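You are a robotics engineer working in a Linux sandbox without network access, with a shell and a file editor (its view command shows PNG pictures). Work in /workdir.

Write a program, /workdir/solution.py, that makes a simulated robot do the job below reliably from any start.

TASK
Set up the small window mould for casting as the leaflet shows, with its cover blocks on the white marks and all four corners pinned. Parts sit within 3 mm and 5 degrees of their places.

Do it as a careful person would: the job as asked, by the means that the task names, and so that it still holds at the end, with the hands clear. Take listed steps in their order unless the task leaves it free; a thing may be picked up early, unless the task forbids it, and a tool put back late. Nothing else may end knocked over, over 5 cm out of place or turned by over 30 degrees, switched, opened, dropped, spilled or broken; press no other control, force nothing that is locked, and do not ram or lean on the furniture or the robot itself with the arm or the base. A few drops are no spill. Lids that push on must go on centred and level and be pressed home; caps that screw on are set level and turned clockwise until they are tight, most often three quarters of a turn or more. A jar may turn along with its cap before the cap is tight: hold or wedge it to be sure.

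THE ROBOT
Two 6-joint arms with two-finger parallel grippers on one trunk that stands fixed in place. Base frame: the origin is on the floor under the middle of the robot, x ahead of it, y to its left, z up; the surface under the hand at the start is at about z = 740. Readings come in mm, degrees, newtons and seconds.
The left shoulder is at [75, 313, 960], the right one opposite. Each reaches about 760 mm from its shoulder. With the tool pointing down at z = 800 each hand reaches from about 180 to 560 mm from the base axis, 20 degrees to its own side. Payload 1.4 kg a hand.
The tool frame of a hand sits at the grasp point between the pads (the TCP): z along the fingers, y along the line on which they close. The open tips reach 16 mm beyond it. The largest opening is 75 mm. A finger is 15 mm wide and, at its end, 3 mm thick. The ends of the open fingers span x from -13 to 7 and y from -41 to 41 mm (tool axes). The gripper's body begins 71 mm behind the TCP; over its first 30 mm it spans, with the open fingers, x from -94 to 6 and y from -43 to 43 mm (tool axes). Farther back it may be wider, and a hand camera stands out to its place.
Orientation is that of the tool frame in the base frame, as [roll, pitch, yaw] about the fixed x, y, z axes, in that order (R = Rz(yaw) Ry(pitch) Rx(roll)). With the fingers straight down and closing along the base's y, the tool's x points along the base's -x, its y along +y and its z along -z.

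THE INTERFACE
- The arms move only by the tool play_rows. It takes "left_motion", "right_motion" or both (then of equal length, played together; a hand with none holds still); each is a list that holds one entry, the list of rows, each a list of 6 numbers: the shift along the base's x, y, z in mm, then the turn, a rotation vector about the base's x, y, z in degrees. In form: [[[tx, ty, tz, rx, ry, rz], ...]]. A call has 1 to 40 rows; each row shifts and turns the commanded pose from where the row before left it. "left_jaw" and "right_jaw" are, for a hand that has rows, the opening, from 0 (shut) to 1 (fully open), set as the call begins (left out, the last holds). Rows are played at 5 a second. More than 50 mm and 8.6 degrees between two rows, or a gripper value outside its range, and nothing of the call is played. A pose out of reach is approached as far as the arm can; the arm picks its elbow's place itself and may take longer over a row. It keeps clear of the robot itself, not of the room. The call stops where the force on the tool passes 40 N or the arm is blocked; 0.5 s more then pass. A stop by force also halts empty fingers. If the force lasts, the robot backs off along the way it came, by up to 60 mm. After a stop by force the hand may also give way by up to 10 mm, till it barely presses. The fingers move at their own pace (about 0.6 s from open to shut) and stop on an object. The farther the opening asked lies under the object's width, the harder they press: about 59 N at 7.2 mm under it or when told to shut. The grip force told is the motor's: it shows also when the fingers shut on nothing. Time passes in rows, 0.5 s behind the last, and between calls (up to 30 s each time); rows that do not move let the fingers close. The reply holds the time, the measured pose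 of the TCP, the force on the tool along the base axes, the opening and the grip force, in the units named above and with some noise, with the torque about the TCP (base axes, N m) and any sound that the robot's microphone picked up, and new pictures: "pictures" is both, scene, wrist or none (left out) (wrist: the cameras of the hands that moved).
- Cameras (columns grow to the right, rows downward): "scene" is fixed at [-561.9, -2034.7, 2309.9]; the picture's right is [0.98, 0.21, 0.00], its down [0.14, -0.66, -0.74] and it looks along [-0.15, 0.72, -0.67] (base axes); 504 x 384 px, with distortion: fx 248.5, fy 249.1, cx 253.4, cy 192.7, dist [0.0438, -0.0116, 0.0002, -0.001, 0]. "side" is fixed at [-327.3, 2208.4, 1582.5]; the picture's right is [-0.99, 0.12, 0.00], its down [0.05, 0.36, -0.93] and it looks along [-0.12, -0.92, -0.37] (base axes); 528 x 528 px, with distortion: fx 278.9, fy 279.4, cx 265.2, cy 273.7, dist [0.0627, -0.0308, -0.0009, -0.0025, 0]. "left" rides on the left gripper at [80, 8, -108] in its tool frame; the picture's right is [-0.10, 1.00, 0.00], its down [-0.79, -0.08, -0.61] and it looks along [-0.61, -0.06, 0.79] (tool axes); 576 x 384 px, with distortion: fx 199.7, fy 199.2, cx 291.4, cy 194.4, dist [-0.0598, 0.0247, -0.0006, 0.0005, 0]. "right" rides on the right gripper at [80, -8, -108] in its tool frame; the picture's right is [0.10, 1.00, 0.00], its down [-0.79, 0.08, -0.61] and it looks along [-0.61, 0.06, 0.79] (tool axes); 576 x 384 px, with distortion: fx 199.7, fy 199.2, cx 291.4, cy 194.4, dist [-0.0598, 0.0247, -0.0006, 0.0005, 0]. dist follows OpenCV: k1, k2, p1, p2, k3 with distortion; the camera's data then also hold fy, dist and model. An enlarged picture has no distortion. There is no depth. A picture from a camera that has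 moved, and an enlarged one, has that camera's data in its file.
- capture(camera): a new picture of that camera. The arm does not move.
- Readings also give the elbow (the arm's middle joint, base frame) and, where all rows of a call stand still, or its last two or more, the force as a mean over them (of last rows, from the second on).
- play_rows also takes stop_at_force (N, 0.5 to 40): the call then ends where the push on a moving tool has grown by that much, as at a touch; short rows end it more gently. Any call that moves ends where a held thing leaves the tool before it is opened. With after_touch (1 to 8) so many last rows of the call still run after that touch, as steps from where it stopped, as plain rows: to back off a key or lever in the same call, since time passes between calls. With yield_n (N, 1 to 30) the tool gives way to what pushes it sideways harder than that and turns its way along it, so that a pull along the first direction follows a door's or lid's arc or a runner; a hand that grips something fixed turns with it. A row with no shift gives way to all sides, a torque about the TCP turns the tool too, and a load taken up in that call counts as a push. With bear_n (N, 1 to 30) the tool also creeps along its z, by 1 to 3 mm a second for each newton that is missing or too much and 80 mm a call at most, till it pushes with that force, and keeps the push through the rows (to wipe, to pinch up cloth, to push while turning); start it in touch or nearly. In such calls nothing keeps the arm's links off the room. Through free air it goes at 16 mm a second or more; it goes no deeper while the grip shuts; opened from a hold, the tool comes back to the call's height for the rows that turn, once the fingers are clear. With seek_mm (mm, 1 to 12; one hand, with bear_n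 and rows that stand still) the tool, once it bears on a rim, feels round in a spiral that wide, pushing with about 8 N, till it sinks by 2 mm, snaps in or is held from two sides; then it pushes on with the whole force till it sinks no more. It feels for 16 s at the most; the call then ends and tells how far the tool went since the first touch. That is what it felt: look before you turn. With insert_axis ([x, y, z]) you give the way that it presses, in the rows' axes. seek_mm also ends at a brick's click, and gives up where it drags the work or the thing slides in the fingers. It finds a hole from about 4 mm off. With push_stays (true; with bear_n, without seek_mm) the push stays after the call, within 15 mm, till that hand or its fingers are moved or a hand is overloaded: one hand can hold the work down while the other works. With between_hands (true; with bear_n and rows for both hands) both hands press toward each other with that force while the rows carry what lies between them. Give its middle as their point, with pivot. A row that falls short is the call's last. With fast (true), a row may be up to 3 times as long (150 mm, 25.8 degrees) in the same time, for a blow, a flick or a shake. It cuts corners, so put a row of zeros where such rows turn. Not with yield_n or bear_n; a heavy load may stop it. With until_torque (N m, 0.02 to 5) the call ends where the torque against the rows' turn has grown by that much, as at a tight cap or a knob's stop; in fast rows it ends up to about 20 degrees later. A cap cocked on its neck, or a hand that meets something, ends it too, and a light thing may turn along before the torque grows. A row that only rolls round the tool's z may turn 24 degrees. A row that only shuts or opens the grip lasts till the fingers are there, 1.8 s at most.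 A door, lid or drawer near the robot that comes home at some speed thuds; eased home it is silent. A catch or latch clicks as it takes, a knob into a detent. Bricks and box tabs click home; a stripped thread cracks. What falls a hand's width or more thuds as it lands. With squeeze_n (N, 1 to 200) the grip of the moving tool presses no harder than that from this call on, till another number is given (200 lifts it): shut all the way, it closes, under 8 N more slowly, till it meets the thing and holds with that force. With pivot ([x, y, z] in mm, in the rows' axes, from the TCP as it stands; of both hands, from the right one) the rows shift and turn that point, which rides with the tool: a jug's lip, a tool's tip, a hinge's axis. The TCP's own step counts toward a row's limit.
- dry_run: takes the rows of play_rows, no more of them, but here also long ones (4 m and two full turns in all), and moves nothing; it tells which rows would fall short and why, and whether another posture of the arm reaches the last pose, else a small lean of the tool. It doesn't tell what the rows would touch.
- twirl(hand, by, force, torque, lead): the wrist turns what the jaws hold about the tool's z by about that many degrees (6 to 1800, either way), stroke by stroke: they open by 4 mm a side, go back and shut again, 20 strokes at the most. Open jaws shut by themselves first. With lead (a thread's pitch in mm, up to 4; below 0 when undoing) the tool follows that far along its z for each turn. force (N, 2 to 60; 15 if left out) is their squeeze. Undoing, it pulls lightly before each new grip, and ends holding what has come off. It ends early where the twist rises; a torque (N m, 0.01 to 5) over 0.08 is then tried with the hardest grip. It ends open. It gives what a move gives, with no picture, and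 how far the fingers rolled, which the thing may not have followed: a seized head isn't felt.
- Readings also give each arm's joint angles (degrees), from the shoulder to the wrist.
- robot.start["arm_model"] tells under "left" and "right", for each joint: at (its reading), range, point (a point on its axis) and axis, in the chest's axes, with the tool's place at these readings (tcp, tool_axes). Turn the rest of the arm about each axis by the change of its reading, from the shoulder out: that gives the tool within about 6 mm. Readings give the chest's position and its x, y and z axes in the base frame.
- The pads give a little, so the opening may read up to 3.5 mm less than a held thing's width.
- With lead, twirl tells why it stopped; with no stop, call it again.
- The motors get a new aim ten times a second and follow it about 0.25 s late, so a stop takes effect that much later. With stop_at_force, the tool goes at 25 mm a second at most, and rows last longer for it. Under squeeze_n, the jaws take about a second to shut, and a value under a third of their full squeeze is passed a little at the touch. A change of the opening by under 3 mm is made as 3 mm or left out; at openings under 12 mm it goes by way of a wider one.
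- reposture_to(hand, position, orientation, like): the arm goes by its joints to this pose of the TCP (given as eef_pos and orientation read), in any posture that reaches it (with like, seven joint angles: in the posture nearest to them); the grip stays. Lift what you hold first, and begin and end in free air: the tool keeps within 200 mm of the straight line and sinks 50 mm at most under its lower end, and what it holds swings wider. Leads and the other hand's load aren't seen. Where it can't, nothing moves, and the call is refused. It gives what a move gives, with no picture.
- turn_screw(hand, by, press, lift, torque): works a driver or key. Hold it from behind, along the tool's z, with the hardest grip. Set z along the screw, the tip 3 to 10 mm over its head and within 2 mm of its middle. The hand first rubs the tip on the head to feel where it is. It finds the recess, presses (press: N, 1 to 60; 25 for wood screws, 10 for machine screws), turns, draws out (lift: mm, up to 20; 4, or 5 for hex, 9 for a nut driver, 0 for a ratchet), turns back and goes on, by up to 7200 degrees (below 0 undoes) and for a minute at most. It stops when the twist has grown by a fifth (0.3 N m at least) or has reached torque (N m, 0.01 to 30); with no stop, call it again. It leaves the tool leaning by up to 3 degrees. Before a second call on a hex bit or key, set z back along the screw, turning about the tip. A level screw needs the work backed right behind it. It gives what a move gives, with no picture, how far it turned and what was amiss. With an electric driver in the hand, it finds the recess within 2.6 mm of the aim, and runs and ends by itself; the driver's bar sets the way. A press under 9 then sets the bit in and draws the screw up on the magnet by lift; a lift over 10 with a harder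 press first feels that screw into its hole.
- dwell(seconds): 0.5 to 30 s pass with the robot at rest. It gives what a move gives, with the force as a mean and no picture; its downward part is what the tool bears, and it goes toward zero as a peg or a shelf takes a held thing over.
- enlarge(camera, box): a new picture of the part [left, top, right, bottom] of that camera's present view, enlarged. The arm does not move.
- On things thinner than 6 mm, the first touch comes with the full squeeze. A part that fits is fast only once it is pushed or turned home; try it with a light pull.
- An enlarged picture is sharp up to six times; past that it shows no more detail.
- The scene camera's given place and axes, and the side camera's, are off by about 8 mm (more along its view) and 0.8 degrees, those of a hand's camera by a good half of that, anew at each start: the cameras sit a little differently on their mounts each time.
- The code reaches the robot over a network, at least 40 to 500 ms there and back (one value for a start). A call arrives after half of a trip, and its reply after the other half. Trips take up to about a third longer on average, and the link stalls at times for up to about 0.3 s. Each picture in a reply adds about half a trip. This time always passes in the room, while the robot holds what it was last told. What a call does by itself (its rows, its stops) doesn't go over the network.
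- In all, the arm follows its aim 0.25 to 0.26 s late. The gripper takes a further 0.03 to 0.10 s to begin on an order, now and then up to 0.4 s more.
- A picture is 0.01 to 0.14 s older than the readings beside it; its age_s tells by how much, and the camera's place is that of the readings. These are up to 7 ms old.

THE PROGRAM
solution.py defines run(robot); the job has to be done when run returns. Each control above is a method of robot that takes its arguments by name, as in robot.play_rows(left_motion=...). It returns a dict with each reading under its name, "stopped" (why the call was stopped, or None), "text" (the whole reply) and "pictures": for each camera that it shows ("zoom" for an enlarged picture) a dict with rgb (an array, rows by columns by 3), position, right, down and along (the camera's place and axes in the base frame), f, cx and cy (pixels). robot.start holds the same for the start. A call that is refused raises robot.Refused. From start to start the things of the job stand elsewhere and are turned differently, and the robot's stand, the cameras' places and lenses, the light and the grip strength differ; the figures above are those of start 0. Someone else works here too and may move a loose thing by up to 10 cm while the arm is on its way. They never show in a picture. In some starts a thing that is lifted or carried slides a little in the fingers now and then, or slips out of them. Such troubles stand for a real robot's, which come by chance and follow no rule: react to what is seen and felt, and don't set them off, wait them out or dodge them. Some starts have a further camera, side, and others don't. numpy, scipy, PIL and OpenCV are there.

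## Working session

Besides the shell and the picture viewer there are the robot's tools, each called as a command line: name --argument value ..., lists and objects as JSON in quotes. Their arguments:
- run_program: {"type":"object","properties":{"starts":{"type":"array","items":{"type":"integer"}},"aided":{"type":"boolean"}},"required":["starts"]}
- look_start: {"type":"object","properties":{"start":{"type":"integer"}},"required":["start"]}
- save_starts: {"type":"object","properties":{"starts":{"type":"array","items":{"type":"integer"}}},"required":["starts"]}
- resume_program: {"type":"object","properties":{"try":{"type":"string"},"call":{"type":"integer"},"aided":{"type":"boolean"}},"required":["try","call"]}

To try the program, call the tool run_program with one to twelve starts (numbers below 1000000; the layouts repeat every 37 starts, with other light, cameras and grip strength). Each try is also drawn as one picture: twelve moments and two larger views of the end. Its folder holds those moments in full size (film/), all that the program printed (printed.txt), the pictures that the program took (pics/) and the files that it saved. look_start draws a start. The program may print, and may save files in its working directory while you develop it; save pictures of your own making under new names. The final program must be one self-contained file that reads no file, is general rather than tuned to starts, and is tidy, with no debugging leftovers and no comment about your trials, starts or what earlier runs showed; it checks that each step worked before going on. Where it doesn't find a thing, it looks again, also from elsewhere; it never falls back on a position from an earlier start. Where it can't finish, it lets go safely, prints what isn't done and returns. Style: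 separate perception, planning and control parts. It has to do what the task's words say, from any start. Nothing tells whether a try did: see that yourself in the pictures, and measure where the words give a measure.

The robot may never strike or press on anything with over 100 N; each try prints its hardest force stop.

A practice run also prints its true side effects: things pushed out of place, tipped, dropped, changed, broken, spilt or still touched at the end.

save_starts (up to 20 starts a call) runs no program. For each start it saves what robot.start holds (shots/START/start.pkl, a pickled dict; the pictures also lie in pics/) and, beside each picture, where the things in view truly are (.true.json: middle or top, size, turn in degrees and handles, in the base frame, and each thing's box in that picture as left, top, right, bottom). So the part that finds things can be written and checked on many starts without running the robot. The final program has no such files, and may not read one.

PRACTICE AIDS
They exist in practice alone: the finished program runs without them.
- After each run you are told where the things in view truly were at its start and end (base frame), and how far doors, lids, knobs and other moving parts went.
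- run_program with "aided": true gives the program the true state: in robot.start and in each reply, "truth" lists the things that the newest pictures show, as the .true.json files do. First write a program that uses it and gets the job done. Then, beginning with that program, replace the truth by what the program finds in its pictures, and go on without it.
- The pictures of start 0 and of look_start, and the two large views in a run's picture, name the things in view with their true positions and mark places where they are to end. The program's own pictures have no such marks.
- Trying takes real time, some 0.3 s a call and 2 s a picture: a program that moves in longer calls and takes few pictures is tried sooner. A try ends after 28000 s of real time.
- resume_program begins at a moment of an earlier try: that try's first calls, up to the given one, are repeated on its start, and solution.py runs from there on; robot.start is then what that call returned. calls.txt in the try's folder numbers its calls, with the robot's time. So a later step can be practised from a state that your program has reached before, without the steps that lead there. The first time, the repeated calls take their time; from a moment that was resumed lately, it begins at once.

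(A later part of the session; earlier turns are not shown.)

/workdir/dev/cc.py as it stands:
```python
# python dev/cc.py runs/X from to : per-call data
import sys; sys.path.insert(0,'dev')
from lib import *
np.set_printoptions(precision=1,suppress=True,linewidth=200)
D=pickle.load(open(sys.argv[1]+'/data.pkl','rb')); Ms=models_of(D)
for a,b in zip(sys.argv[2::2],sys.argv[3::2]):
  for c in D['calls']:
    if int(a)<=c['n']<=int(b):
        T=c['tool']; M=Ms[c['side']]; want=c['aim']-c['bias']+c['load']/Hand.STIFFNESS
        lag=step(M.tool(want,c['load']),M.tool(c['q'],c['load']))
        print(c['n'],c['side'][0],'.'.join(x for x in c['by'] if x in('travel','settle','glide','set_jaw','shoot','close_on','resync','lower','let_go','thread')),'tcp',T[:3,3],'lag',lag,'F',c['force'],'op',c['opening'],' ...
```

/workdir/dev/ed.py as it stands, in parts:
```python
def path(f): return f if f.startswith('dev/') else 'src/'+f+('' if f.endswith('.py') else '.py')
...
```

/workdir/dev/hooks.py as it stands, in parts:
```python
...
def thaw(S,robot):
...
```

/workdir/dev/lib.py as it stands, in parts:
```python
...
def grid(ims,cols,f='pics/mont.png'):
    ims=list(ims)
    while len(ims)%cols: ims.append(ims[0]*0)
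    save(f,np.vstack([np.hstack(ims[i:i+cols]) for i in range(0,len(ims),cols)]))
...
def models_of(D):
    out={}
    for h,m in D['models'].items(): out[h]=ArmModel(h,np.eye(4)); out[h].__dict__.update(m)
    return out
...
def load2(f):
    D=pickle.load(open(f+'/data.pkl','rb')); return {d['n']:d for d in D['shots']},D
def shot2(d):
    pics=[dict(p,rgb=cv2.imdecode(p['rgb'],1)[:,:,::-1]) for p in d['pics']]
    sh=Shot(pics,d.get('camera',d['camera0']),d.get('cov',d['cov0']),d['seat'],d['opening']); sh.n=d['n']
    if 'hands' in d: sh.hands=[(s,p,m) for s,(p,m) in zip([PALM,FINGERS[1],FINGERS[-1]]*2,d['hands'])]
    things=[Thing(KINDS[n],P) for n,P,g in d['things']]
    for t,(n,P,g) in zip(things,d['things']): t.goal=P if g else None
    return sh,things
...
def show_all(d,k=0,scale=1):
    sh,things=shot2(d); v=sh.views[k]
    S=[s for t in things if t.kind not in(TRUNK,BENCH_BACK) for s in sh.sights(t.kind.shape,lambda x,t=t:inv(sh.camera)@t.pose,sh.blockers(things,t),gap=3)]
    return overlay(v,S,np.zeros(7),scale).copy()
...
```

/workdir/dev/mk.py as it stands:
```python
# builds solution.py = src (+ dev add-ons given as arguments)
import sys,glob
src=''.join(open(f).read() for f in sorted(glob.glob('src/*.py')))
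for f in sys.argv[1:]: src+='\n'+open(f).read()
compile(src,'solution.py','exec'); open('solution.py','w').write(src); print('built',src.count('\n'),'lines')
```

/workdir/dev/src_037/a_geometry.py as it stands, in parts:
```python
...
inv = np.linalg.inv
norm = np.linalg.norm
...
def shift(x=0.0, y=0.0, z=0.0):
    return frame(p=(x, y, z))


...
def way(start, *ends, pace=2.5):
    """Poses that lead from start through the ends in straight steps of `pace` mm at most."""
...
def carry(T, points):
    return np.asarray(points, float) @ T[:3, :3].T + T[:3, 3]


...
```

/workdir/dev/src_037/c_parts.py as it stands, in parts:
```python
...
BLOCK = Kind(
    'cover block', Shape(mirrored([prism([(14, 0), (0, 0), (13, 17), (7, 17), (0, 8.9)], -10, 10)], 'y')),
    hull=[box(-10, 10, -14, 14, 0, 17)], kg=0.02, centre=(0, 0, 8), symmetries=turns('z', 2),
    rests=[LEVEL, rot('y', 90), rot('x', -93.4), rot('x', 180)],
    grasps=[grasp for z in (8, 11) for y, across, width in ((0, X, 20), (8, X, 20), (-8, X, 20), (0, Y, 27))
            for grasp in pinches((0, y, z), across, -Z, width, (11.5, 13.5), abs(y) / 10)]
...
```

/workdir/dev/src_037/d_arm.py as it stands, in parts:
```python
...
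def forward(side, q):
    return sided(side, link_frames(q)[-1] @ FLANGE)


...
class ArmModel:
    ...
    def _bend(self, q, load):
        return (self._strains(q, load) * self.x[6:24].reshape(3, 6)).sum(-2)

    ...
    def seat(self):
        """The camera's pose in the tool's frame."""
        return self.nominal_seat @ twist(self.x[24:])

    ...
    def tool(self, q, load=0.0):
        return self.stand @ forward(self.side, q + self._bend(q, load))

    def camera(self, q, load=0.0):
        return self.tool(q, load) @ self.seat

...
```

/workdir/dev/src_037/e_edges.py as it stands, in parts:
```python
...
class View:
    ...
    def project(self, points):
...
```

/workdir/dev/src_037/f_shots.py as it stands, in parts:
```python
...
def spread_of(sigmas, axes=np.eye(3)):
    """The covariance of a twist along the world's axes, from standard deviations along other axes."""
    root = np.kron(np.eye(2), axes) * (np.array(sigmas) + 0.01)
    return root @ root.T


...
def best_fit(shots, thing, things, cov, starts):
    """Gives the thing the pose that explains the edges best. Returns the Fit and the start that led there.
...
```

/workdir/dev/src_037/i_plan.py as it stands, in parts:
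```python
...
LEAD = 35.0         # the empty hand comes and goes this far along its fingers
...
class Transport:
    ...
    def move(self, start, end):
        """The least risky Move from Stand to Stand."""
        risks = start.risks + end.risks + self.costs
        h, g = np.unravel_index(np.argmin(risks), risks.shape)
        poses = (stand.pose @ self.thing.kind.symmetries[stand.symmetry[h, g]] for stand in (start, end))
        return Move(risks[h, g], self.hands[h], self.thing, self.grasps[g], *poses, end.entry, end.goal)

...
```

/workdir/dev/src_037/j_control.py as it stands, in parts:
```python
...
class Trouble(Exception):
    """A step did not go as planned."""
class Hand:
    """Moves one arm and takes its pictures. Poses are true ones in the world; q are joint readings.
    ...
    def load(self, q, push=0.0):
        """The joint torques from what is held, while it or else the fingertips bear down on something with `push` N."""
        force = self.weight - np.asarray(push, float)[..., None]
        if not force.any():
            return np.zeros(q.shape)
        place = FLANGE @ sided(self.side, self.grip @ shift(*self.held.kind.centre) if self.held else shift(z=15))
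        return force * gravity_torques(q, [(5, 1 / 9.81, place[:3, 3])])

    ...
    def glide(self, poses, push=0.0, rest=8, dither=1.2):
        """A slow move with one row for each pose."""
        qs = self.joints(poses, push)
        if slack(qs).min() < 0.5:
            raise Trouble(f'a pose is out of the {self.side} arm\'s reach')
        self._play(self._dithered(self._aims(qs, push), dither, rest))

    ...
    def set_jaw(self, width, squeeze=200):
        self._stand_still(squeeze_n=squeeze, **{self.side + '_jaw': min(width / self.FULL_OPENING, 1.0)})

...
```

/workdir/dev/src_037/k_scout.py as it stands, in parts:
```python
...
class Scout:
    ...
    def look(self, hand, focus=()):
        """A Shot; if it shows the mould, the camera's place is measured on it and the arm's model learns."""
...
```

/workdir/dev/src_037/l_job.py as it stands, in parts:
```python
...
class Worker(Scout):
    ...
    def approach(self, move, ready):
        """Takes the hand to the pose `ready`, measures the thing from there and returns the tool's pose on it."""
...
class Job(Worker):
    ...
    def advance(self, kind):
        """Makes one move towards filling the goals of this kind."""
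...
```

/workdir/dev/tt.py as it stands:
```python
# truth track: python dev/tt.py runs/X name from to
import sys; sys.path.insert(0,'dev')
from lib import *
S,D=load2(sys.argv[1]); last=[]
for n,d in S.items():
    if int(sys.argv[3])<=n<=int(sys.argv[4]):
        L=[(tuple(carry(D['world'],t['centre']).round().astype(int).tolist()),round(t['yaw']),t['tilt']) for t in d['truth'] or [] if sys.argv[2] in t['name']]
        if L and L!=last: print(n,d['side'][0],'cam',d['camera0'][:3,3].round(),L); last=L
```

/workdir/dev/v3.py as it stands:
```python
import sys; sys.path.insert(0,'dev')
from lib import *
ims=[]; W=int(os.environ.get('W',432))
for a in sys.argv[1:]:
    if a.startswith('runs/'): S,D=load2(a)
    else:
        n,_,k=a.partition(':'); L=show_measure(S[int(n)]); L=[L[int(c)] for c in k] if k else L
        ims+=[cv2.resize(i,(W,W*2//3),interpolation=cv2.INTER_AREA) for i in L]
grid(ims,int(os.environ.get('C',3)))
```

```bash
cd /workdir; python dev/cc.py runs/037_start11 240 246 268 272; python dev/cc.py runs/037_start19 934 940 961 967; W=576 C=2 python dev/v3.py runs/037_start1 273:0 runs/037_start11 241:0 runs/037_start19 935:0 962:0
```

```text
240 r settle.glide tcp [ 305.6 -214.5   35. ] lag [-0.2  0.3  1.5  0.1 -0.1  0.1] F [3.5, 0.7, -0.5] op 52.2 bias [-0.  -0.2 -0.   0.  -0.  -0.1]
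241 r shoot tcp [ 305.3 -214.    34.6] lag [-0.4  0.5 -0.1 -0.  -0.   0. ] F [1.6, 0.7, 0.3] op 52.2 bias [-0.  -0.  -0.2  0.   0.1 -0. ]
243 r settle.glide tcp [ 314.8 -211.6   29.5] lag [ 1.   0.7  2.5  0.1 -0.2  0.1] F [-1.3, 0.2, -0.6] op 52.2 bias [-0.  -0.  -0.2  0.   0.1 -0. ]
244 r settle.glide tcp [ 313.4 -214.2   24.1] lag [-0.4 -1.9 -2.9 -0.2 -0.  -0.2] F [-6.9, -1.9, 1.5] op 52.2 bias [-0.   0.   0.1 -0.2  0.2 -0. ]
245 r glide tcp [ 333.8 -207.    15.6] lag [ 1.2 -0.3  3.3 -0.  -0.2 -0.1] F [4.7, 1.6, -1.3] op 52.2 bias [ 0.  -0.  -0.1  0.1  0.1  0. ]
246 r close_on.set_jaw tcp [ 335.1 -206.5   16.4] lag [ 2.6  0.2  4.1  0.1 -0.6 -0.1] F [0.4, -0.2, 0.5] op 0.0 bias [ 0.  -0.  -0.1  0.1  0.1  0. ]
268 r settle.glide tcp [ 324.6 -208.1   35.8] lag [-0.7 -0.5 -1.6 -0.1  0.2 -0. ] F [0.3, 0.3, -0.9] op 37.3 bias [ 0.  -0.  -0.1  0.1  0.1  0. ]
269 r shoot tcp [ 324.4 -207.9   35.6] lag [-0.4  0.1 -0.6 -0.   0.1 -0. ] F [0.6, 1.1, -0.3] op 37.3 bias [ 0.1 -0.  -0.3  0.1  0.2  0. ]
271 r settle.glide tcp [ 330.9 -204.5   31.5] lag [-0.8 -1.   0.3 -0.   0.2 -0.1] F [5.7, 1.0, -1.5] op 37.3 bias [ 0.1 -0.  -0.3  0.1  0.2  0. ]
272 r glide tcp [ 343.7 -196.    20. ] lag [-6.3 -1.4  2.5 -0.2 -0.   0.1] F [-2.4, -0.9, 0.5] op 37.3 bias [ 0.1  0.2 -0.5  0.   0.1  0. ]
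934 l settle.glide tcp [287.4 300.8  33.3] lag [-0.6 -0.5 -2.4 -0.   0.2 -0.2] F [-4.9, -1.4, 0.5] op 30.9 bias [-0.1 -0.  -0.  -0.3 -0.1 -0.1]
935 l shoot tcp [287.5 300.9  33.5] lag [-0.  -0.  -0.3  0.   0.  -0. ] F [-1.2, -0.8, -0.7] op 30.9 bias [-0.1 -0.2 -0.  -0.2  0.   0. ]
937 l settle.glide tcp [295.7 303.   29. ] lag [-0.9  1.1 -0.3 -0.  -0.1  0.2] F [0.0, -0.4, -0.9] op 30.9 bias [-0.1 -0.2 -0.  -0.2  0.   0. ]
938 l glide tcp [318.1 300.9  17.6] lag [ 1.8 -0.9  3.   0.1 -0.6 -0.1] F [7.5, 1.4, -1.8] op 30.9 bias [-0.   0.  -0.5  0.1 -0.1 -0. ]
939 l close_on.set_jaw tcp [317.6 301.6  16.8] lag [ 1.3 -0.2  2.2  0.1 -0.5 -0.1] F [1.8, 0.0, -0.9] op 0.0 bias [-0.   0.  -0.5  0.1 -0.1 -0. ]
940 l let_go.set_jaw tcp [317.7 301.8  16.8] lag [ 1.4 -0.   2.2  0.1 -0.5  0. ] F [2.4, 0.3, -0.3] op 31.0 bias [-0.   0.  -0.5  0.1 -0.1 -0. ]
961 l settle.glide tcp [293.3 301.8  33.9] lag [ 1.   0.7  0.4  0.  -0.1 -0. ] F [-6.2, -1.0, 1.4] op 31.0 bias [-0.   0.  -0.5  0.1 -0.1 -0. ]
962 l shoot tcp [293.5 301.5  34.2] lag [ 0.4 -0.2  0.4 -0.1 -0.1  0. ] F [-2.5, 0.3, 0.3] op 31.0 bias [ 0.  -0.1 -0.2 -0.  -0.1  0. ]
964 l settle.glide tcp [300.5 300.2  25.9] lag [-0.7 -0.4 -1.6 -0.   0.2 -0.1] F [-0.1, 0.2, -0.6] op 31.0 bias [ 0.  -0.1 -0.2 -0.  -0.1  0. ]
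965 l glide tcp [321.9 300.6  14.7] lag [ 0.4 -0.2  1.  -0.1 -0.3  0.1] F [-2.9, 0.3, 0.3] op 31.0 bias [ 0.  -0.2 -0.3 -0.  -0.   0.1]
966 l close_on.set_jaw tcp [321.5 300.4  14.3] lag [-0.1 -0.4  0.6 -0.1 -0.   0. ] F [-2.3, -0.5, -0.1] op 0.0 bias [ 0.  -0.2 -0.3 -0.  -0.   0.1]
967 l let_go.set_jaw tcp [321.8 301.   15. ] lag [ 0.2  0.2  1.3  0.1 -0.2  0.1] F [1.5, -0.1, -1.1] op 31.0 bias [ 0.  -0.2 -0.3 -0.  -0.   0.1]Traceback (most recent call last):
  File "/workdir/dev/v3.py", line 7, in <module>
    n,_,k=a.partition(':'); L=show_measure(S[int(n)]); L=[L[int(c)] for c in k] if k else L
                                           ~^^^^^^^^
KeyError: 273
```

```bash
cd /workdir; W=576 C=2 python dev/v3.py runs/037_start1 274:0 274:1 runs/037_start11 242:0 runs/037_start19 936:0; python dev/tt.py runs/037_start1 "cover block" 270 345 | head -20
```

```text
274 r cam [  97. -305.   81.] [((92, -100, 8), 90, 0), ((253, -297, 3), 129, 0), ((-95, 100, 8), -90, 0)]
283 r cam [  88. -457.  264.] [((92, -100, 8), 90, 0), ((253, -297, 3), 129, 0), ((92, 101, 8), 90, 0), ((-95, 100, 8), -90, 0)]
287 r cam [  35. -200.  241.] [((92, -100, 8), 90, 0), ((253, -297, 3), 129, 0), ((-95, 100, 8), -90, 0)]
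290 r cam [  83. -388.  237.] [((92, -100, 8), 90, 0), ((253, -297, 3), 129, 0), ((92, 101, 8), 90, 0), ((-95, 100, 8), -90, 0)]
293 r cam [  34. -209.  256.] [((92, -100, 8), 90, 0), ((253, -297, 3), 129, 0), ((-95, 100, 8), -90, 0)]
309 r cam [  90. -353.  247.] [((92, -100, 8), 90, 0), ((257, -297, 3), 130, 0), ((92, 101, 8), 90, 0), ((-95, 100, 8), -90, 0)]
313 r cam [  25. -220.  232.] [((92, -100, 8), 90, 0), ((257, -297, 3), 130, 0), ((-95, 100, 8), -90, 0)]
321 r cam [ 124. -318.  186.] [((92, -100, 8), 90, 0), ((257, -297, 3), 130, 0), ((92, 101, 8), 90, 0), ((-95, 100, 8), -90, 0)]
327 r cam [  92. -469.  245.] [((92, -100, 8), 90, 0), ((257, -297, 3), 130, 0), ((-95, 100, 8), -90, 0)]
330 r cam [  60. -320.  249.] [((92, -100, 8), 90, 0), ((257, -297, 3), 130, 0), ((92, 101, 8), 90, 0), ((-95, 100, 8), -90, 0)]
335 r cam [ 134. -178.   52.] [((92, -100, 8), 90, 0), ((257, -297, 3), 130, 0), ((-95, 100, 8), -90, 0)]
343 r cam [ -15. -330.  263.] [((92, -100, 8), 90, 0), ((262, -299, 3), 134, 0), ((-95, 100, 8), -90, 0)]
```

View /workdir/pics/mont.png

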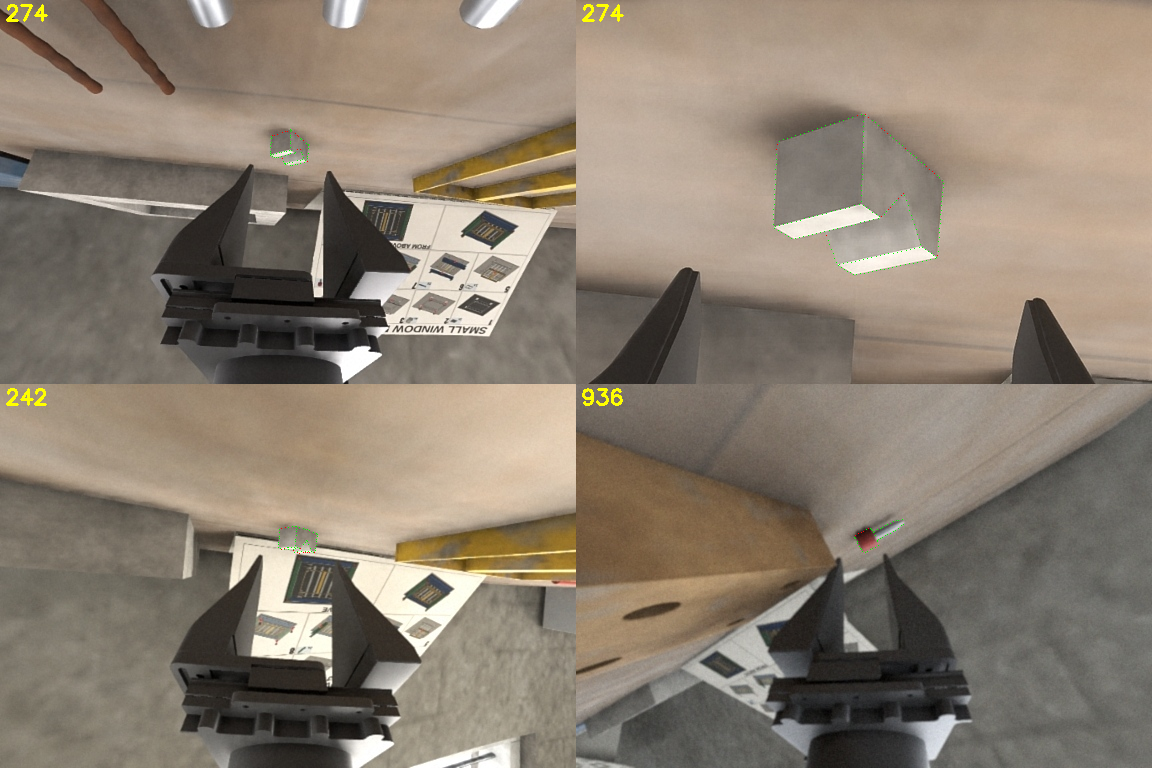

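```bash
cd /workdir; ls runs/037_start1/state*; cat > dev/xres.py <<'E'
def experiment(robot):
    S=pickle.load(open('/workdir/runs/037_start1/state0266.pkl','rb')); robot.n=S['n']; J=thaw(S,robot)
    old=Hand.close_on
    def close_on(self,thing,grasp):
        J.look(self,thing.features); ok=old(self,thing,grasp); J.look(self,thing.features); print('CLOSED',ok,self.opening); return ok
    Hand.close_on=close_on
    try: J.advance(BLOCK)
    except Trouble as e: print(e)
E
grep -n "STATE 26" runs/037_start1/log.txt
```

```text
runs/037_start1/state0075.pkl
runs/037_start1/state0098.pkl
runs/037_start1/state0126.pkl
runs/037_start1/state0154.pkl
runs/037_start1/state0183.pkl
runs/037_start1/state0207.pkl
runs/037_start1/state0238.pkl
runs/037_start1/state0266.pkl
runs/037_start1/state0279.pkl
runs/037_start1/state0307.pkl
runs/037_start1/state0341.pkl
runs/037_start1/state0419.pkl
runs/037_start1/state0429.pkl
runs/037_start1/state0439.pkl
runs/037_start1/state0449.pkl
runs/037_start1/state0459.pkl
runs/037_start1/state0472.pkl
130:STATE 266 cpu 80
```

```bash
cd /workdir; python dev/mk.py dev/hooks.py dev/xres.py
```

```text
built 2651 lines
```

resume_program --try "037_start1" --call 266 --aided true

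```text
start 1: the program ran to its end; ended at 886 s after 18 calls; force stops 0; side effects: none; picture: runs/038_start1/film.png
truly, at the start (base frame, mm): cover block middle [678.0, -461.0, 748.0], turned -5.0 degrees; cover block middle [683.0, -297.0, 748.0], turned 129.0 degrees; cover block middle [349.0, -489.0, 748.0], turned 24.0 degrees; cover block middle [539.0, -485.0, 748.0], turned -106.0 degrees; short grille bar middle [458.0, -226.0, 762.0], turned 7.0 degrees; short grille bar middle [462.0, -264.0, 762.0], turned 7.0 degrees; short grille bar middle [467.0, -302.0, 762.0], turned 7.0 degrees; short grille bar middle [471.0, -339.0, 762.0], turned 7.0 degrees; ribbed rod middle [476.0, -377.0, 759.0], turned 7.0 degrees; ribbed rod middle [481.0, -415.0, 759.0], turned 7.0 degrees; core frame middle [695.0, -17.0, 749.0], turned -100.0 degrees; long mould wall middle [486.0, 350.0, 765.0], turned -3.0 degrees; long mould wall middle [494.0, 476.0, 765.0], turned 176.0 degrees; short mould wall middle [417.0, 220.0, 767.0], turned 1.0 degrees; short mould wall middle [434.0, 287.0, 767.0], turned -2.0 degrees; corner pin middle [618.0, 241.0, 767.0], turned -163.0 degrees
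truly, at the end (base frame, mm): cover block middle [522.0, -100.0, 753.0], turned 90.0 degrees; cover block middle [683.0, -297.0, 748.0], turned 129.0 degrees; short grille bar middle [458.0, -226.0, 762.0], turned 7.0 degrees; short grille bar middle [462.0, -264.0, 762.0], turned 7.0 degrees; short grille bar middle [467.0, -302.0, 762.0], turned 7.0 degrees; short grille bar middle [471.0, -339.0, 762.0], turned 7.0 degrees; ribbed rod middle [476.0, -377.0, 759.0], turned 7.0 degrees; ribbed rod middle [481.0, -415.0, 759.0], turned 7.0 degrees; core frame middle [695.0, -17.0, 749.0], turned -100.0 degrees; long mould wall middle [486.0, 350.0, 765.0], turned -3.0 degrees; long mould wall middle [494.0, 476.0, 765.0], turned 176.0 degrees; short mould wall middle [417.0, 220.0, 767.0], turned 1.0 degrees; short mould wall middle [434.0, 287.0, 767.0], turned -2.0 degrees; corner pin middle [775.0, 347.0, 749.0], turned 180.0 degrees; corner pin middle [735.0, 234.0, 749.0], turned 103.0 degrees; bar rest middle [469.0, -321.0, 751.0], turned -83.0 degrees
a cover block is not where it was
calls 284 t 886.3 cpu 11 placed 3
wall {'play_rows': 11, 'nplay_rows': 10, 'play_rowsP': 3, 'nplay_rowsP': 4, 'enlarge': 2, 'nenlarge': 4}
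```

```bash
cd /workdir; python - <<'E'
import sys; sys.path.insert(0,'dev')
from lib import *
S,D=load2('runs/038_start1'); ns=sorted(S)[-2:]; ims=[]
for n in ns:
    sh,things=shot2(S[n]); 
    for k in (0,1): ims.append(cv2.resize(show_all(S[n],k),(576,384)))
grid(ims,2)
E
cat runs/038_start1/log.txt | cut -c1-170
```

```text
    look 269 r fix[ 1.4  1.1  2.2 -0.2 -0.2 -0. ]
      measure n378 sup0.94 sc148 d[-3.9  0.6 -0.  -0.  -0.  -3.1] sig[0.6 0.5 0.3] cam[ 0.  -0.1  0.3] err[-0.5 -0.   0.5] yaw0 tilt0
MOVE 269 cover block right risk19.4 [ 253. -297.] lean38 -> [ 8. 11.] lean38 stage grip[-0.2  0.  18.9] askew1
    settle 272 x1 [-2.9  1.3 -0.5 -0.2  0.4  0. ]
    look 274 r free
      measure n347 sup0.91 sc131 d[ 0.3 -1.  -0.  -0.1  0.1  0.2] sig[0.6 1.1 0.3] cam[-0.1  0.2  0.1] err[-0.1 -1.   0.4] yaw1 tilt0
    settle 276 x2 [ 2.  -1.3  1.3 -0.1  0.1 -0.1]
    look 279 r free
    look 282 r free
CLOSED False 0.0
a cover block is not where it was
calls 284 t 886.3 cpu 11 placed 3
wall {'play_rows': 11, 'nplay_rows': 10, 'play_rowsP': 3, 'nplay_rowsP': 4, 'enlarge': 2, 'nenlarge': 4}
```

View /workdir/pics/mont.png

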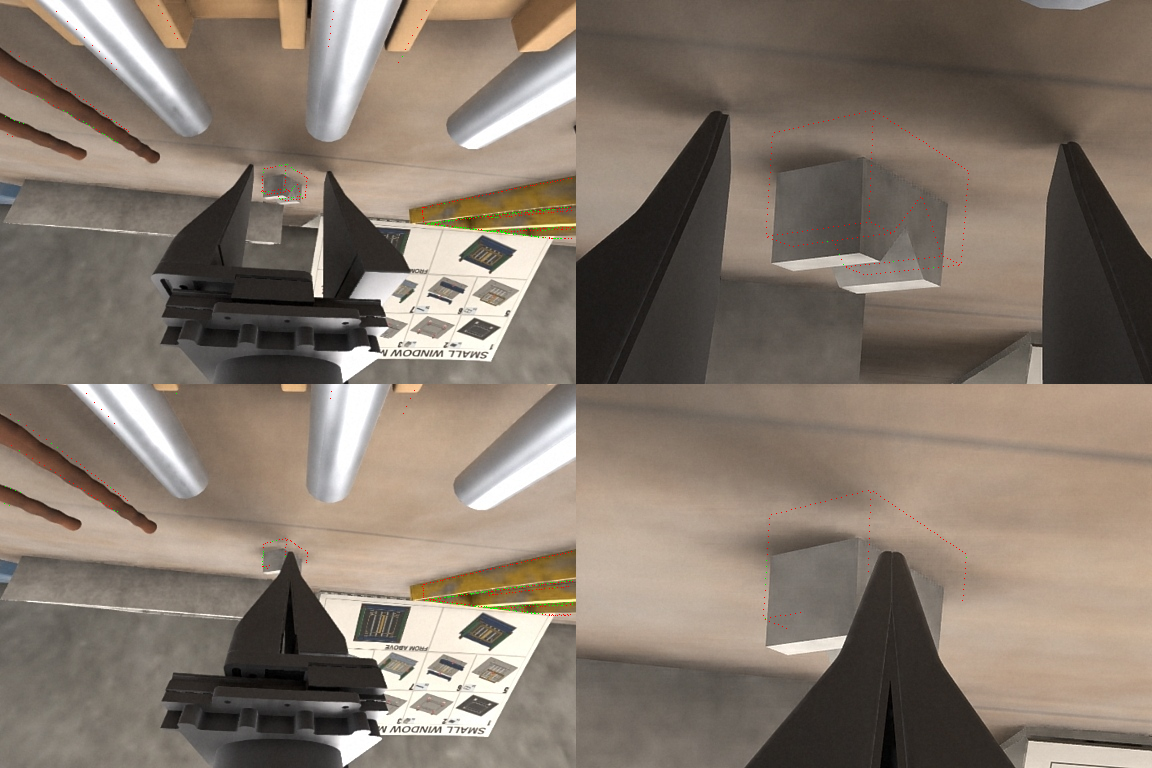

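```bash
cd /workdir; python dev/cc.py runs/038_start1 272 283; python - <<'E'
import sys; sys.path.insert(0,'dev')
from lib import *
S,D=load2('runs/038_start1'); M=models_of(D)['right']; print(M.x[24:],np.sqrt(np.diag(M.cov))[24:])
for n in (274,279):
    sh,things=shot2(S[n]); t=min((t for t in things if t.kind is BLOCK),key=lambda t:norm(t.centre-(253,-297,3)))
    p0=t.pose.copy(); print(n,'cam',sh.camera[:3,3],'tool',(sh.camera@inv(M.seat))[:3,3],'block',t.centre,'in tool',carry(M.seat@inv(sh.camera),t.centre))
    fit,_=best_fit([sh],t,things,spread_of((6,3,4,1,1,2)),[shift(x,0,z)@p0 for x in (0,6,12,18,24) for z in (0,-4,4)])
    print('  fit',fit.support,t.centre,'in tool',carry(M.seat@inv(sh.camera),t.centre))
    for p in S[n]['pics']: print('   ',{k:np.round(v,2) for k,v in p.items() if k in('position','f','cx','cy','age_s')})
E
```

```text
272 r settle.glide tcp [ 222.1 -298.6   45.8] lag [ 2.8 -1.3  0.5  0.2 -0.4 -0.1] F [4.5, -0.4, 0.0] op 51.6 bias [-0.  -0.  -0.2 -0.  -0.   0. ]
273 r shoot tcp [ 222.1 -298.3   45.4] lag [ 0.6  0.1 -0.3  0.  -0.1  0.1] F [0.5, 0.4, 0.4] op 51.6 bias [ 0.1 -0.4  0.5 -0.1  0.1  0. ]
275 r settle.glide tcp [ 227.4 -299.9   39.6] lag [ 1.3 -1.5  2.6 -0.1  0.  -0.1] F [-0.7, 0.0, -0.5] op 51.6 bias [ 0.1 -0.4  0.5 -0.1  0.1  0. ]
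276 r settle.glide tcp [ 224.1 -297.    35.8] lag [-2.   1.3 -1.3  0.1 -0.1  0.2] F [-0.1, -0.1, 0.9] op 51.6 bias [ 0.2 -0.7  1.5 -0.8  0.2  0.1]
277 r glide tcp [ 237.8 -295.5   10.9] lag [-3.4  2.7 -6.9 -0.2  1.2  0. ] F [6.0, 0.9, -0.9] op 51.6 bias [ 0.2 -0.3  0.5 -0.2  0.2  0.1]
278 r shoot tcp [ 237.9 -295.7   10.5] lag [-3.3  2.4 -7.3 -0.2  1.1  0. ] F [5.6, 0.1, -0.8] op 51.6 bias [ 0.2 -0.3  0.5 -0.2  0.2  0.1]
280 r close_on.close_on.set_jaw tcp [ 239.8 -295.5   16.5] lag [-1.3  2.7 -1.3  0.   0.   0. ] F [-5.4, -0.3, 0.6] op 0.0 bias [ 0.2 -0.3  0.5 -0.2  0.2  0.1]
281 r shoot tcp [ 239.9 -295.5   16.6] lag [-1.2  2.7 -1.1  0.   0.   0. ] F [-5.4, -0.7, 0.2] op 0.0 bias [ 0.2 -0.3  0.5 -0.2  0.2  0.1]
283 r let_go.set_jaw tcp [ 242.6 -295.8   19.4] lag [ 1.5  2.4  1.6  0.  -0.2  0.1] F [4.3, 0.2, -1.2] op 51.9 bias [ 0.2 -0.3  0.5 -0.2  0.2  0.1]
[ 0.77  1.06  3.59 -0.2  -0.09 -0.11] [0.88 0.46 0.44 0.05 0.26 0.33]
274 cam [  96.46 -305.35   80.88] tool [ 222.07 -298.33   45.44] block [ 252.53 -297.04    2.97] in tool [ 2.5   0.85 52.22]
  fit 0.8876080691642652 [ 254.19 -298.23    2.23] in tool [ 1.66 -0.36 53.82]
    {'position': array([ 535.9, -305.7,  825.1]), 'f': np.float64(199.7), 'cx': np.float64(291.4), 'cy': np.float64(194.4), 'age_s': np.float64(0.02)}
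    {'position': array([ 535.9, -305.7,  825.1]), 'f': np.float64(885.3), 'cx': np.float64(292.2), 'cy': np.float64(398.9), 'age_s': np.float64(0.04)}
279 cam [ 113.35 -302.87   49.54] tool [ 237.86 -295.71   10.47] block [ 252.88 -298.05    2.95] in tool [-7.49 -2.51 15.  ]
  fit 0.9476744186046512 [ 275.95 -298.44    1.46] in tool [-25.08  -3.21  30.  ]
    {'position': array([ 553.7, -303.5,  794.9]), 'f': np.float64(199.7), 'cx': np.float64(291.4), 'cy': np.float64(194.4), 'age_s': np.float64(0.02)}
    {'position': array([ 553.7, -303.5,  794.9]), 'f': np.float64(896.6), 'cx': np.float64(324.2), 'cy': np.float64(248.4), 'age_s': np.float64(0.03)}
```

```bash
cd /workdir; python - <<'E'
import sys; sys.path.insert(0,'dev')
from lib import *
S,D=load2('runs/038_start1'); ims=[]
W=D['world']
pts=[]
for x,y,h,z in ((458,-226,100,762),(462,-264,100,762),(467,-302,100,762),(471,-339,100,762),(476,-377,135,759),(481,-415,135,759)):
    pts.append(carry(W,(x+h*np.cos(np.radians(7)),y+h*np.sin(np.radians(7)),z)))
pts.append(carry(W,(683,-297,748))); pts=np.array(pts); print(pts)
for n in (274,279):
    sh,things=shot2(S[n]); v=sh.views[0]; im=cv2.resize(v.rgb,None,fx=1.5,fy=1.5)
    for d,c in ((0,(255,0,0)),(-23,(0,255,0))):
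        for u in v.project(carry(inv(shift(d)@sh.camera),pts)): cv2.circle(im,tuple((u*1.5).astype(int)),4,c,1)
    ims.append(im[:400])
grid(ims,1)
E
```

```text
[[ 127.25 -213.81   17.  ]
 [ 131.25 -251.81   17.  ]
 [ 136.25 -289.81   17.  ]
 [ 140.25 -326.81   17.  ]
 [ 179.99 -360.55   14.  ]
 [ 184.99 -398.55   14.  ]
 [ 253.   -297.      3.  ]]
```

View /workdir/pics/mont.png

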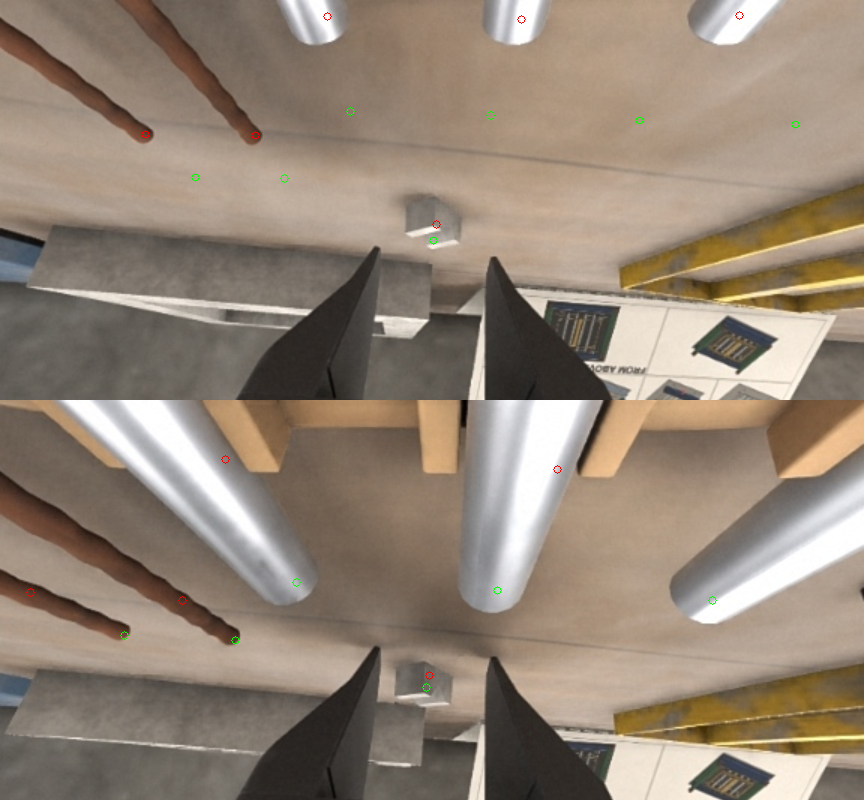

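```bash
cd /workdir; Q=1 python dev/cc.py runs/038_start1 272 283 | sed 's/F \[.*bias/bias/'; tail -12 runs/038_start1/calls.txt | cut -c1-250; python - <<'E'
import sys; sys.path.insert(0,'dev')
from lib import *
S,D=load2('runs/038_start1'); M=models_of(D)['right']
for c in D['calls']:
    if 272<=c['n']<=283: print(c['n'],c['q'],M._bend(c['q'],0),forward('right',c['q'])[:3,3],M.tool(c['q'])[:3,3],c['tool'][:3,3])
print(pickle.load(open('runs/038_start1/last.pkl','rb'))['hands'][1]['posture'])
E
```

```text
272 r settle.glide tcp [ 222.1 -298.6   45.8] lag [ 2.8 -1.3  0.5  0.2 -0.4 -0.1] bias [-0.  -0.  -0.2 -0.  -0.   0. ] q [ 0.5 67.8 49.1 31.2 90.  -1.3]
273 r shoot tcp [ 222.1 -298.3   45.4] lag [ 0.6  0.1 -0.3  0.  -0.1  0.1] bias [ 0.1 -0.4  0.5 -0.1  0.1  0. ] q [ 0.5 67.8 49.1 31.1 89.9 -1.4]
275 r settle.glide tcp [ 227.4 -299.9   39.6] lag [ 1.3 -1.5  2.6 -0.1  0.  -0.1] bias [ 0.1 -0.4  0.5 -0.1  0.1  0. ] q [ 0.4 71.1 43.6 33.8 90.1 -1.8]
276 r settle.glide tcp [ 224.1 -297.    35.8] lag [-2.   1.3 -1.3  0.1 -0.1  0.2] bias [ 0.2 -0.7  1.5 -0.8  0.2  0.1] q [ 0.6 69.9 46.9 31.6 90.  -1.6]
277 r glide tcp [ 237.8 -295.5   10.9] lag [-3.4  2.7 -6.9 -0.2  1.2  0. ] bias [ 0.2 -0.3  0.5 -0.2  0.2  0.1] q [ 0.9 82.1 27.1 40.3 90.4 -1.5]
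278 r shoot tcp [ 237.9 -295.7   10.5] lag [-3.3  2.4 -7.3 -0.2  1.1  0. ] bias [ 0.2 -0.3  0.5 -0.2  0.2  0.1] q [ 0.8 81.9 27.7 39.8 90.4 -1.5]
280 r close_on.close_on.set_jaw tcp [ 239.8 -295.5   16.5] lag [-1.3  2.7 -1.3  0.   0.   0. ] bias [ 0.2 -0.3  0.5 -0.2  0.2  0.1] q [ 0.8 79.8 31.3 37.4 90.2 -1.5]
281 r shoot tcp [ 239.9 -295.5   16.6] lag [-1.2  2.7 -1.1  0.   0.   0. ] bias [ 0.2 -0.3  0.5 -0.2  0.2  0.1] q [ 0.8 79.8 31.1 37.5 90.2 -1.5]
283 r let_go.set_jaw tcp [ 242.6 -295.8   19.4] lag [ 1.5  2.4  1.6  0.  -0.2  0.1] bias [ 0.2 -0.3  0.5 -0.2  0.2  0.1] q [ 0.8 81.  28.2 38.9 90.2 -1.5]
273 861.1 s play_rows
274 861.4 s enlarge
275 865.1 s play_rows
276 868.6 s play_rows
277 874.1 s play_rows
278 875.2 s play_rows
279 875.5 s enlarge
280 879.7 s play_rows
281 880.9 s play_rows
282 881.1 s enlarge
283 882.7 s play_rows
284 886.3 s play_rows
272 [ 0.45 67.75 49.09 31.15 89.98 -1.31] [ 0.01  0.77 -0.06 -6.27 -0.45  1.54] [ 660.1 -296.2  775.8] [ 222.07 -298.63   45.84] [ 222.07 -298.63   45.84]
273 [ 0.48 67.78 49.11 31.09 89.94 -1.38] [ 0.01  0.77 -0.06 -6.27 -0.45  1.54] [ 660.1 -295.9  775.4] [ 222.07 -298.33   45.44] [ 222.07 -298.33   45.44]
275 [ 0.38 71.1  43.55 33.82 90.09 -1.8 ] [ 0.01  0.76  0.   -6.28 -0.46  1.54] [ 665.6 -297.6  770. ] [ 227.44 -300.09   39.58] [ 227.38 -299.88   39.64]
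276 [ 0.62 69.94 46.87 31.58 90.01 -1.61] [ 0.    0.76 -0.03 -6.28 -0.45  1.54] [ 662.2 -294.8  765.9] [ 224.18 -297.24   35.7 ] [ 224.12 -297.03   35.77]
277 [ 0.85 82.13 27.15 40.3  90.41 -1.51] [ 0.    0.72  0.18 -6.29 -0.46  1.54] [ 676.3 -293.2  742.4] [ 237.82 -295.73   10.83] [ 237.77 -295.5    10.9 ]
278 [ 0.83 81.92 27.74 39.82 90.4  -1.52] [ 0.    0.72  0.17 -6.29 -0.46  1.54] [ 676.4 -293.4  741.9] [ 237.92 -295.94   10.4 ] [ 237.86 -295.71   10.47]
280 [ 0.79 79.77 31.25 37.36 90.2  -1.46] [ 0.    0.73  0.14 -6.28 -0.46  1.54] [ 678.5 -293.2  747.3] [ 239.87 -295.73   16.39] [ 239.81 -295.5    16.45]
281 [ 0.79 79.83 31.1  37.46 90.2  -1.46] [ 0.    0.73  0.14 -6.28 -0.46  1.54] [ 678.6 -293.2  747.5] [ 239.97 -295.73   16.58] [ 239.91 -295.5    16.65]
283 [ 0.75 80.97 28.24 38.88 90.18 -1.48] [ 0.    0.73  0.17 -6.28 -0.46  1.54] [ 681.5 -293.5  750.3] [ 242.69 -296.03   19.34] [ 242.64 -295.8    19.41]
[0.8, 67.3, 0.0, 50.8, 31.3, 90.3, -1.5]
```

```bash
cd /workdir; cat > dev/xres.py <<'E'
def experiment(robot):
    S=pickle.load(open('/workdir/runs/037_start1/state0266.pkl','rb')); robot.n=S['n']; J=thaw(S,robot)
    def pick(move):
        hand, thing, grasp = move.hand, move.thing, move.grasp
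        hand.set_jaw(51); tool = J.approach(move, move.start @ grasp.tool @ shift(z=-LEAD)); p0=thing.pose; at=tool@shift(z=-LEAD)
        for lead in (35,25,18,12,6,0):
            hand.glide(way(at,tool@shift(z=-lead))); at=tool@shift(z=-lead); sh=J.look(hand,thing.features)
            fit,_=best_fit([sh],thing,J.things,spread_of((6,3,4,1,1,2)),[shift(x,0,z)@p0 for x in (0,6,12,18,24) for z in (0,-4,4)])
            print('LEAD',lead,hand.q,hand.posture,robot.last['right_elbow'],robot.last['right_eef_pos'],hand.tool[:3,3],round(fit.support,2),thing.centre-carry(p0,thing.kind.centre),robot.last['right_wrist_force'],robot.last['right_moment']); thing.pose=p0
        print(robot.start['arm_model']['right'])
        raise Trouble('end')
    J.pick=pick
    try: J.advance(BLOCK)
    except Trouble as e: print(e)
E
python dev/mk.py dev/hooks.py dev/xres.py
```

```text
built 2657 lines
```

resume_program --try "037_start1" --call 266 --aided true

```text
start 1: the program ran to its end; ended at 869 s after 11 calls; force stops 0; side effects: none; picture: runs/039_start1/film.png
truly, at the start (base frame, mm): cover block middle [678.0, -461.0, 748.0], turned -5.0 degrees; cover block middle [683.0, -297.0, 748.0], turned 129.0 degrees; cover block middle [349.0, -489.0, 748.0], turned 24.0 degrees; cover block middle [539.0, -485.0, 748.0], turned -106.0 degrees; short grille bar middle [458.0, -226.0, 762.0], turned 7.0 degrees; short grille bar middle [462.0, -264.0, 762.0], turned 7.0 degrees; short grille bar middle [467.0, -302.0, 762.0], turned 7.0 degrees; short grille bar middle [471.0, -339.0, 762.0], turned 7.0 degrees; ribbed rod middle [476.0, -377.0, 759.0], turned 7.0 degrees; ribbed rod middle [481.0, -415.0, 759.0], turned 7.0 degrees; core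 frame middle [695.0, -17.0, 749.0], turned -100.0 degrees; long mould wall middle [486.0, 350.0, 765.0], turned -3.0 degrees; long mould wall middle [494.0, 476.0, 765.0], turned 176.0 degrees; short mould wall middle [417.0, 220.0, 767.0], turned 1.0 degrees; short mould wall middle [434.0, 287.0, 767.0], turned -2.0 degrees; corner pin middle [618.0, 241.0, 767.0], turned -163.0 degrees
truly, at the end (base frame, mm): cover block middle [683.0, -297.0, 748.0], turned 129.0 degrees; short grille bar middle [458.0, -226.0, 762.0], turned 7.0 degrees; short grille bar middle [462.0, -264.0, 762.0], turned 7.0 degrees; short grille bar middle [467.0, -302.0, 762.0], turned 7.0 degrees; short grille bar middle [471.0, -339.0, 762.0], turned 7.0 degrees; ribbed rod middle [476.0, -377.0, 759.0], turned 7.0 degrees; ribbed rod middle [481.0, -415.0, 759.0], turned 7.0 degrees; core frame middle [695.0, -17.0, 749.0], turned -100.0 degrees; long mould wall middle [486.0, 350.0, 765.0], turned -3.0 degrees; long mould wall middle [494.0, 476.0, 765.0], turned 176.0 degrees; short mould wall middle [417.0, 220.0, 767.0], turned 1.0 degrees; short mould wall middle [434.0, 287.0, 767.0], turned -2.0 degrees; corner pin middle [618.0, 241.0, 767.0], turned -163.0 degrees; corner pin middle [775.0, 347.0, 749.0], turned 180.0 degrees; corner pin middle [735.0, 234.0, 749.0], turned 103.0 degrees; bar rest middle [469.0, -321.0, 751.0], turned -83.0 degrees
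EXC KeyError('right_elbow') ['run:2635', 'experiment:2656', 'advance:2456', 'carry_out:2339', 'pick:2652']
calls 277 t 868.5 cpu 16 placed 3
wall {'play_rows': 7, 'nplay_rows': 5, 'play_rowsP': 2, 'nplay_rowsP': 3, 'enlarge': 1, 'nenlarge': 3}
```

```bash
cd /workdir; grep -v "^    look" runs/039_start1/log.txt | cut -c1-900
```

```text
      measure n378 sup0.94 sc147 d[-3.9  0.7 -0.  -0.   0.  -3.1] sig[0.6 0.5 0.3] cam[ 0.  -0.1  0.3] err[-0.5  0.   0.5] yaw0 tilt0
MOVE 269 cover block right risk19.4 [ 252. -297.] lean38 -> [ 8. 11.] lean38 stage grip[-0.2  0.  18.9] askew1
    settle 272 x1 [-3.5  0.8  0.5  0.   0.4 -0.1]
      measure n348 sup0.93 sc135 d[ 0.4 -1.2 -0.  -0.1  0.1  0.2] sig[0.6 1.1 0.3] cam[-0.   0.3  0.1] err[-0.1 -1.2  0.4] yaw1 tilt0
EXC KeyError('right_elbow') ['run:2635', 'experiment:2656', 'advance:2456', 'carry_out:2339', 'pick:2652']
calls 277 t 868.5 cpu 16 placed 3
wall {'play_rows': 7, 'nplay_rows': 5, 'play_rowsP': 2, 'nplay_rowsP': 3, 'enlarge': 1, 'nenlarge': 3}
```

```bash
cd /workdir; sed -i "s/robot.last\['right_elbow'\],robot.last\['right_eef_pos'\]/R['right_elbow'],R['right_eef_pos']/; s/robot.last\['right_wrist_force'\],robot.last\['right_moment'\]/R['right_wrist_force'],R['right_moment']/; s/sh=J.look(hand,thing.features)$/R=robot.last; sh=J.look(hand,thing.features)/; s/robot.start\['arm_model'\]\['right'\]/R['text']/" dev/xres.py; python dev/mk.py dev/hooks.py dev/xres.py
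```

```text
built 2657 lines
```

resume_program --try "037_start1" --call 266

```text
start 1: the program ran to its end; ended at 899 s after 26 calls; force stops 0; side effects: none; picture: runs/040_start1/film.png
truly, at the start (base frame, mm): cover block middle [678.0, -461.0, 748.0], turned -5.0 degrees; cover block middle [683.0, -297.0, 748.0], turned 129.0 degrees; cover block middle [349.0, -489.0, 748.0], turned 24.0 degrees; cover block middle [539.0, -485.0, 748.0], turned -106.0 degrees; short grille bar middle [458.0, -226.0, 762.0], turned 7.0 degrees; short grille bar middle [462.0, -264.0, 762.0], turned 7.0 degrees; short grille bar middle [467.0, -302.0, 762.0], turned 7.0 degrees; short grille bar middle [471.0, -339.0, 762.0], turned 7.0 degrees; ribbed rod middle [476.0, -377.0, 759.0], turned 7.0 degrees; ribbed rod middle [481.0, -415.0, 759.0], turned 7.0 degrees; core frame middle [695.0, -17.0, 749.0], turned -100.0 degrees; long mould wall middle [486.0, 350.0, 765.0], turned -3.0 degrees; long mould wall middle [494.0, 476.0, 765.0], turned 176.0 degrees; short mould wall middle [417.0, 220.0, 767.0], turned 1.0 degrees; short mould wall middle [434.0, 287.0, 767.0], turned -2.0 degrees; corner pin middle [618.0, 241.0, 767.0], turned -163.0 degrees
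truly, at the end (base frame, mm): cover block middle [683.0, -297.0, 748.0], turned 129.0 degrees; short grille bar middle [458.0, -226.0, 762.0], turned 7.0 degrees; short grille bar middle [462.0, -264.0, 762.0], turned 7.0 degrees; short grille bar middle [467.0, -302.0, 762.0], turned 7.0 degrees; short grille bar middle [471.0, -339.0, 762.0], turned 7.0 degrees; ribbed rod middle [476.0, -377.0, 759.0], turned 7.0 degrees; ribbed rod middle [481.0, -415.0, 759.0], turned 7.0 degrees; core frame middle [695.0, -17.0, 749.0], turned -100.0 degrees; long mould wall middle [486.0, 350.0, 765.0], turned -3.0 degrees; long mould wall middle [494.0, 476.0, 765.0], turned 176.0 degrees; short mould wall middle [417.0, 220.0, 767.0], turned 1.0 degrees; short mould wall middle [434.0, 287.0, 767.0], turned -2.0 degrees; corner pin middle [618.0, 241.0, 767.0], turned -163.0 degrees; corner pin middle [775.0, 347.0, 749.0], turned 180.0 degrees; corner pin middle [735.0, 234.0, 749.0], turned 103.0 degrees; bar rest middle [469.0, -321.0, 751.0], turned -83.0 degrees
end
calls 292 t 898.2 cpu 22 placed 3
wall {'play_rows': 12, 'nplay_rows': 10, 'play_rowsP': 6, 'nplay_rowsP': 8, 'enlarge': 3, 'nenlarge': 8}
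```

```bash
cd /workdir; grep -v "^    look" runs/040_start1/log.txt | cut -c1-400 | tail -30
```

```text
      measure n347 sup0.91 sc132 d[ 0.3 -1.  -0.  -0.1  0.1  0.2] sig[0.6 1.1 0.3] cam[-0.1  0.2  0. ]
LEAD 35 [ 0.6 67.4 50.  31.4 90.3 -1.5] [0.6, 67.4, 0.0, 49.9, 31.5, 90.2, -1.5] [324.0, -297.0, 1061.0] [655.9, -296.2, 773.6] [ 217.9 -298.    43.6] 0.89 [ 1.5 -0.8 -0.6] [-1.5, 0.7, -0.4] [-0.01, -0.02, 0.0]
LEAD 25 [ 0.6 70.3 45.2 32.9 90.2 -1.6] [0.6, 70.3, 0.0, 45.1, 33.0, 90.2, -1.6] [328.0, -296.9, 1049.0] [664.2, -295.6, 770.5] [ 225.8 -297.8   39.9] 0.9 [ 2.7 -0.  -0.9] [4.3, 0.8, -0.3] [0.02, 0.0, -0.04]
LEAD 18 [ 0.7 72.4 42.4 33.9 90.3 -1.6] [0.7, 72.4, 0.0, 42.4, 33.9, 90.2, -1.6] [332.0, -297.1, 1040.0] [666.5, -294.8, 763.5] [ 228.3 -296.9   33.2] 0.91 [ 4.5 -1.1 -0.7] [-0.4, -0.7, 0.4] [-0.01, 0.02, 0.02]
LEAD 12 [ 0.8 74.5 39.7 34.1 90.2 -1.7] [0.8, 74.5, 0.0, 39.7, 34.0, 90.2, -1.6] [334.0, -295.9, 1030.0] [671.8, -292.7, 757.6] [ 233.  -296.    26.9] 0.94 [ 5.8 -1.3 -1. ] [4.4, 0.3, -1.4] [0.02, 0.03, -0.02]
LEAD 6 [ 0.6 77.7 34.  37.1 90.2 -1.7] [0.6, 77.9, 0.0, 33.8, 37.2, 90.2, -1.7] [338.1, -297.0, 1016.0] [674.3, -295.0, 752.8] [ 235.8 -297.9   21.5] 0.94 [13.4 -1.1 -0.8] [3.1, -0.5, -1.0] [0.01, 0.05, 0.03]
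LEAD 0 [ 0.6 79.  31.1 37.5 90.3 -1.5] [0.6, 79.1, 0.0, 30.9, 37.6, 90.2, -1.5] [339.1, -297.0, 1009.9] [680.2, -295.2, 754.6] [ 242.6 -297.2   25.6] 0.93 [18.9 -0.6 -1. ] [-8.8, -0.6, 1.1] [-0.01, -0.05, -0.04]
t: 897.1
left_eef_pos: [203.8, 506.1, 956.4]
left_orientation: [-180.0, 0.3, -124.8]
left_wrist_force: [0.8, 0.3, -0.1]
left_moment: [0.03, -0.02, 0.02]
left_opening: 38.4
left_gripper_force: 0.1
left_joint angles: [-55.1, 5.0, 0.0, 104.7, 70.0, 90.0, 0.1]
left_elbow: [84.9, 335.0, 1223.0]
right_eef_pos: [680.2, -295.2, 754.6]
right_orientation: [-178.8, 32.1, -177.6]
right_wrist_force: [-8.8, -0.6, 1.1]
right_moment: [-0.01, -0.05, -0.04]
right_opening: 50.5
right_gripper_force: 0.1
right_joint angles: [0.6, 79.0, 0.0, 31.3, 37.6, 90.2, -1.5]
right_elbow: [339.1, -297.0, 1009.9]
right joints allow a turn about the tool's z of: [120.0, -120.0]
chest position: [-0.0, -0.1, 960.0]
chest axes: [[1.0, 0.0, 0.0], [0.0, 1.0, 0.0], [0.0, 0.0, 1.0]]
end
calls 292 t 898.2 cpu 22 placed 3
wall {'play_rows': 12, 'nplay_rows': 10, 'play_rowsP': 6, 'nplay_rowsP': 8, 'enlarge': 3, 'nenlarge': 8}
```

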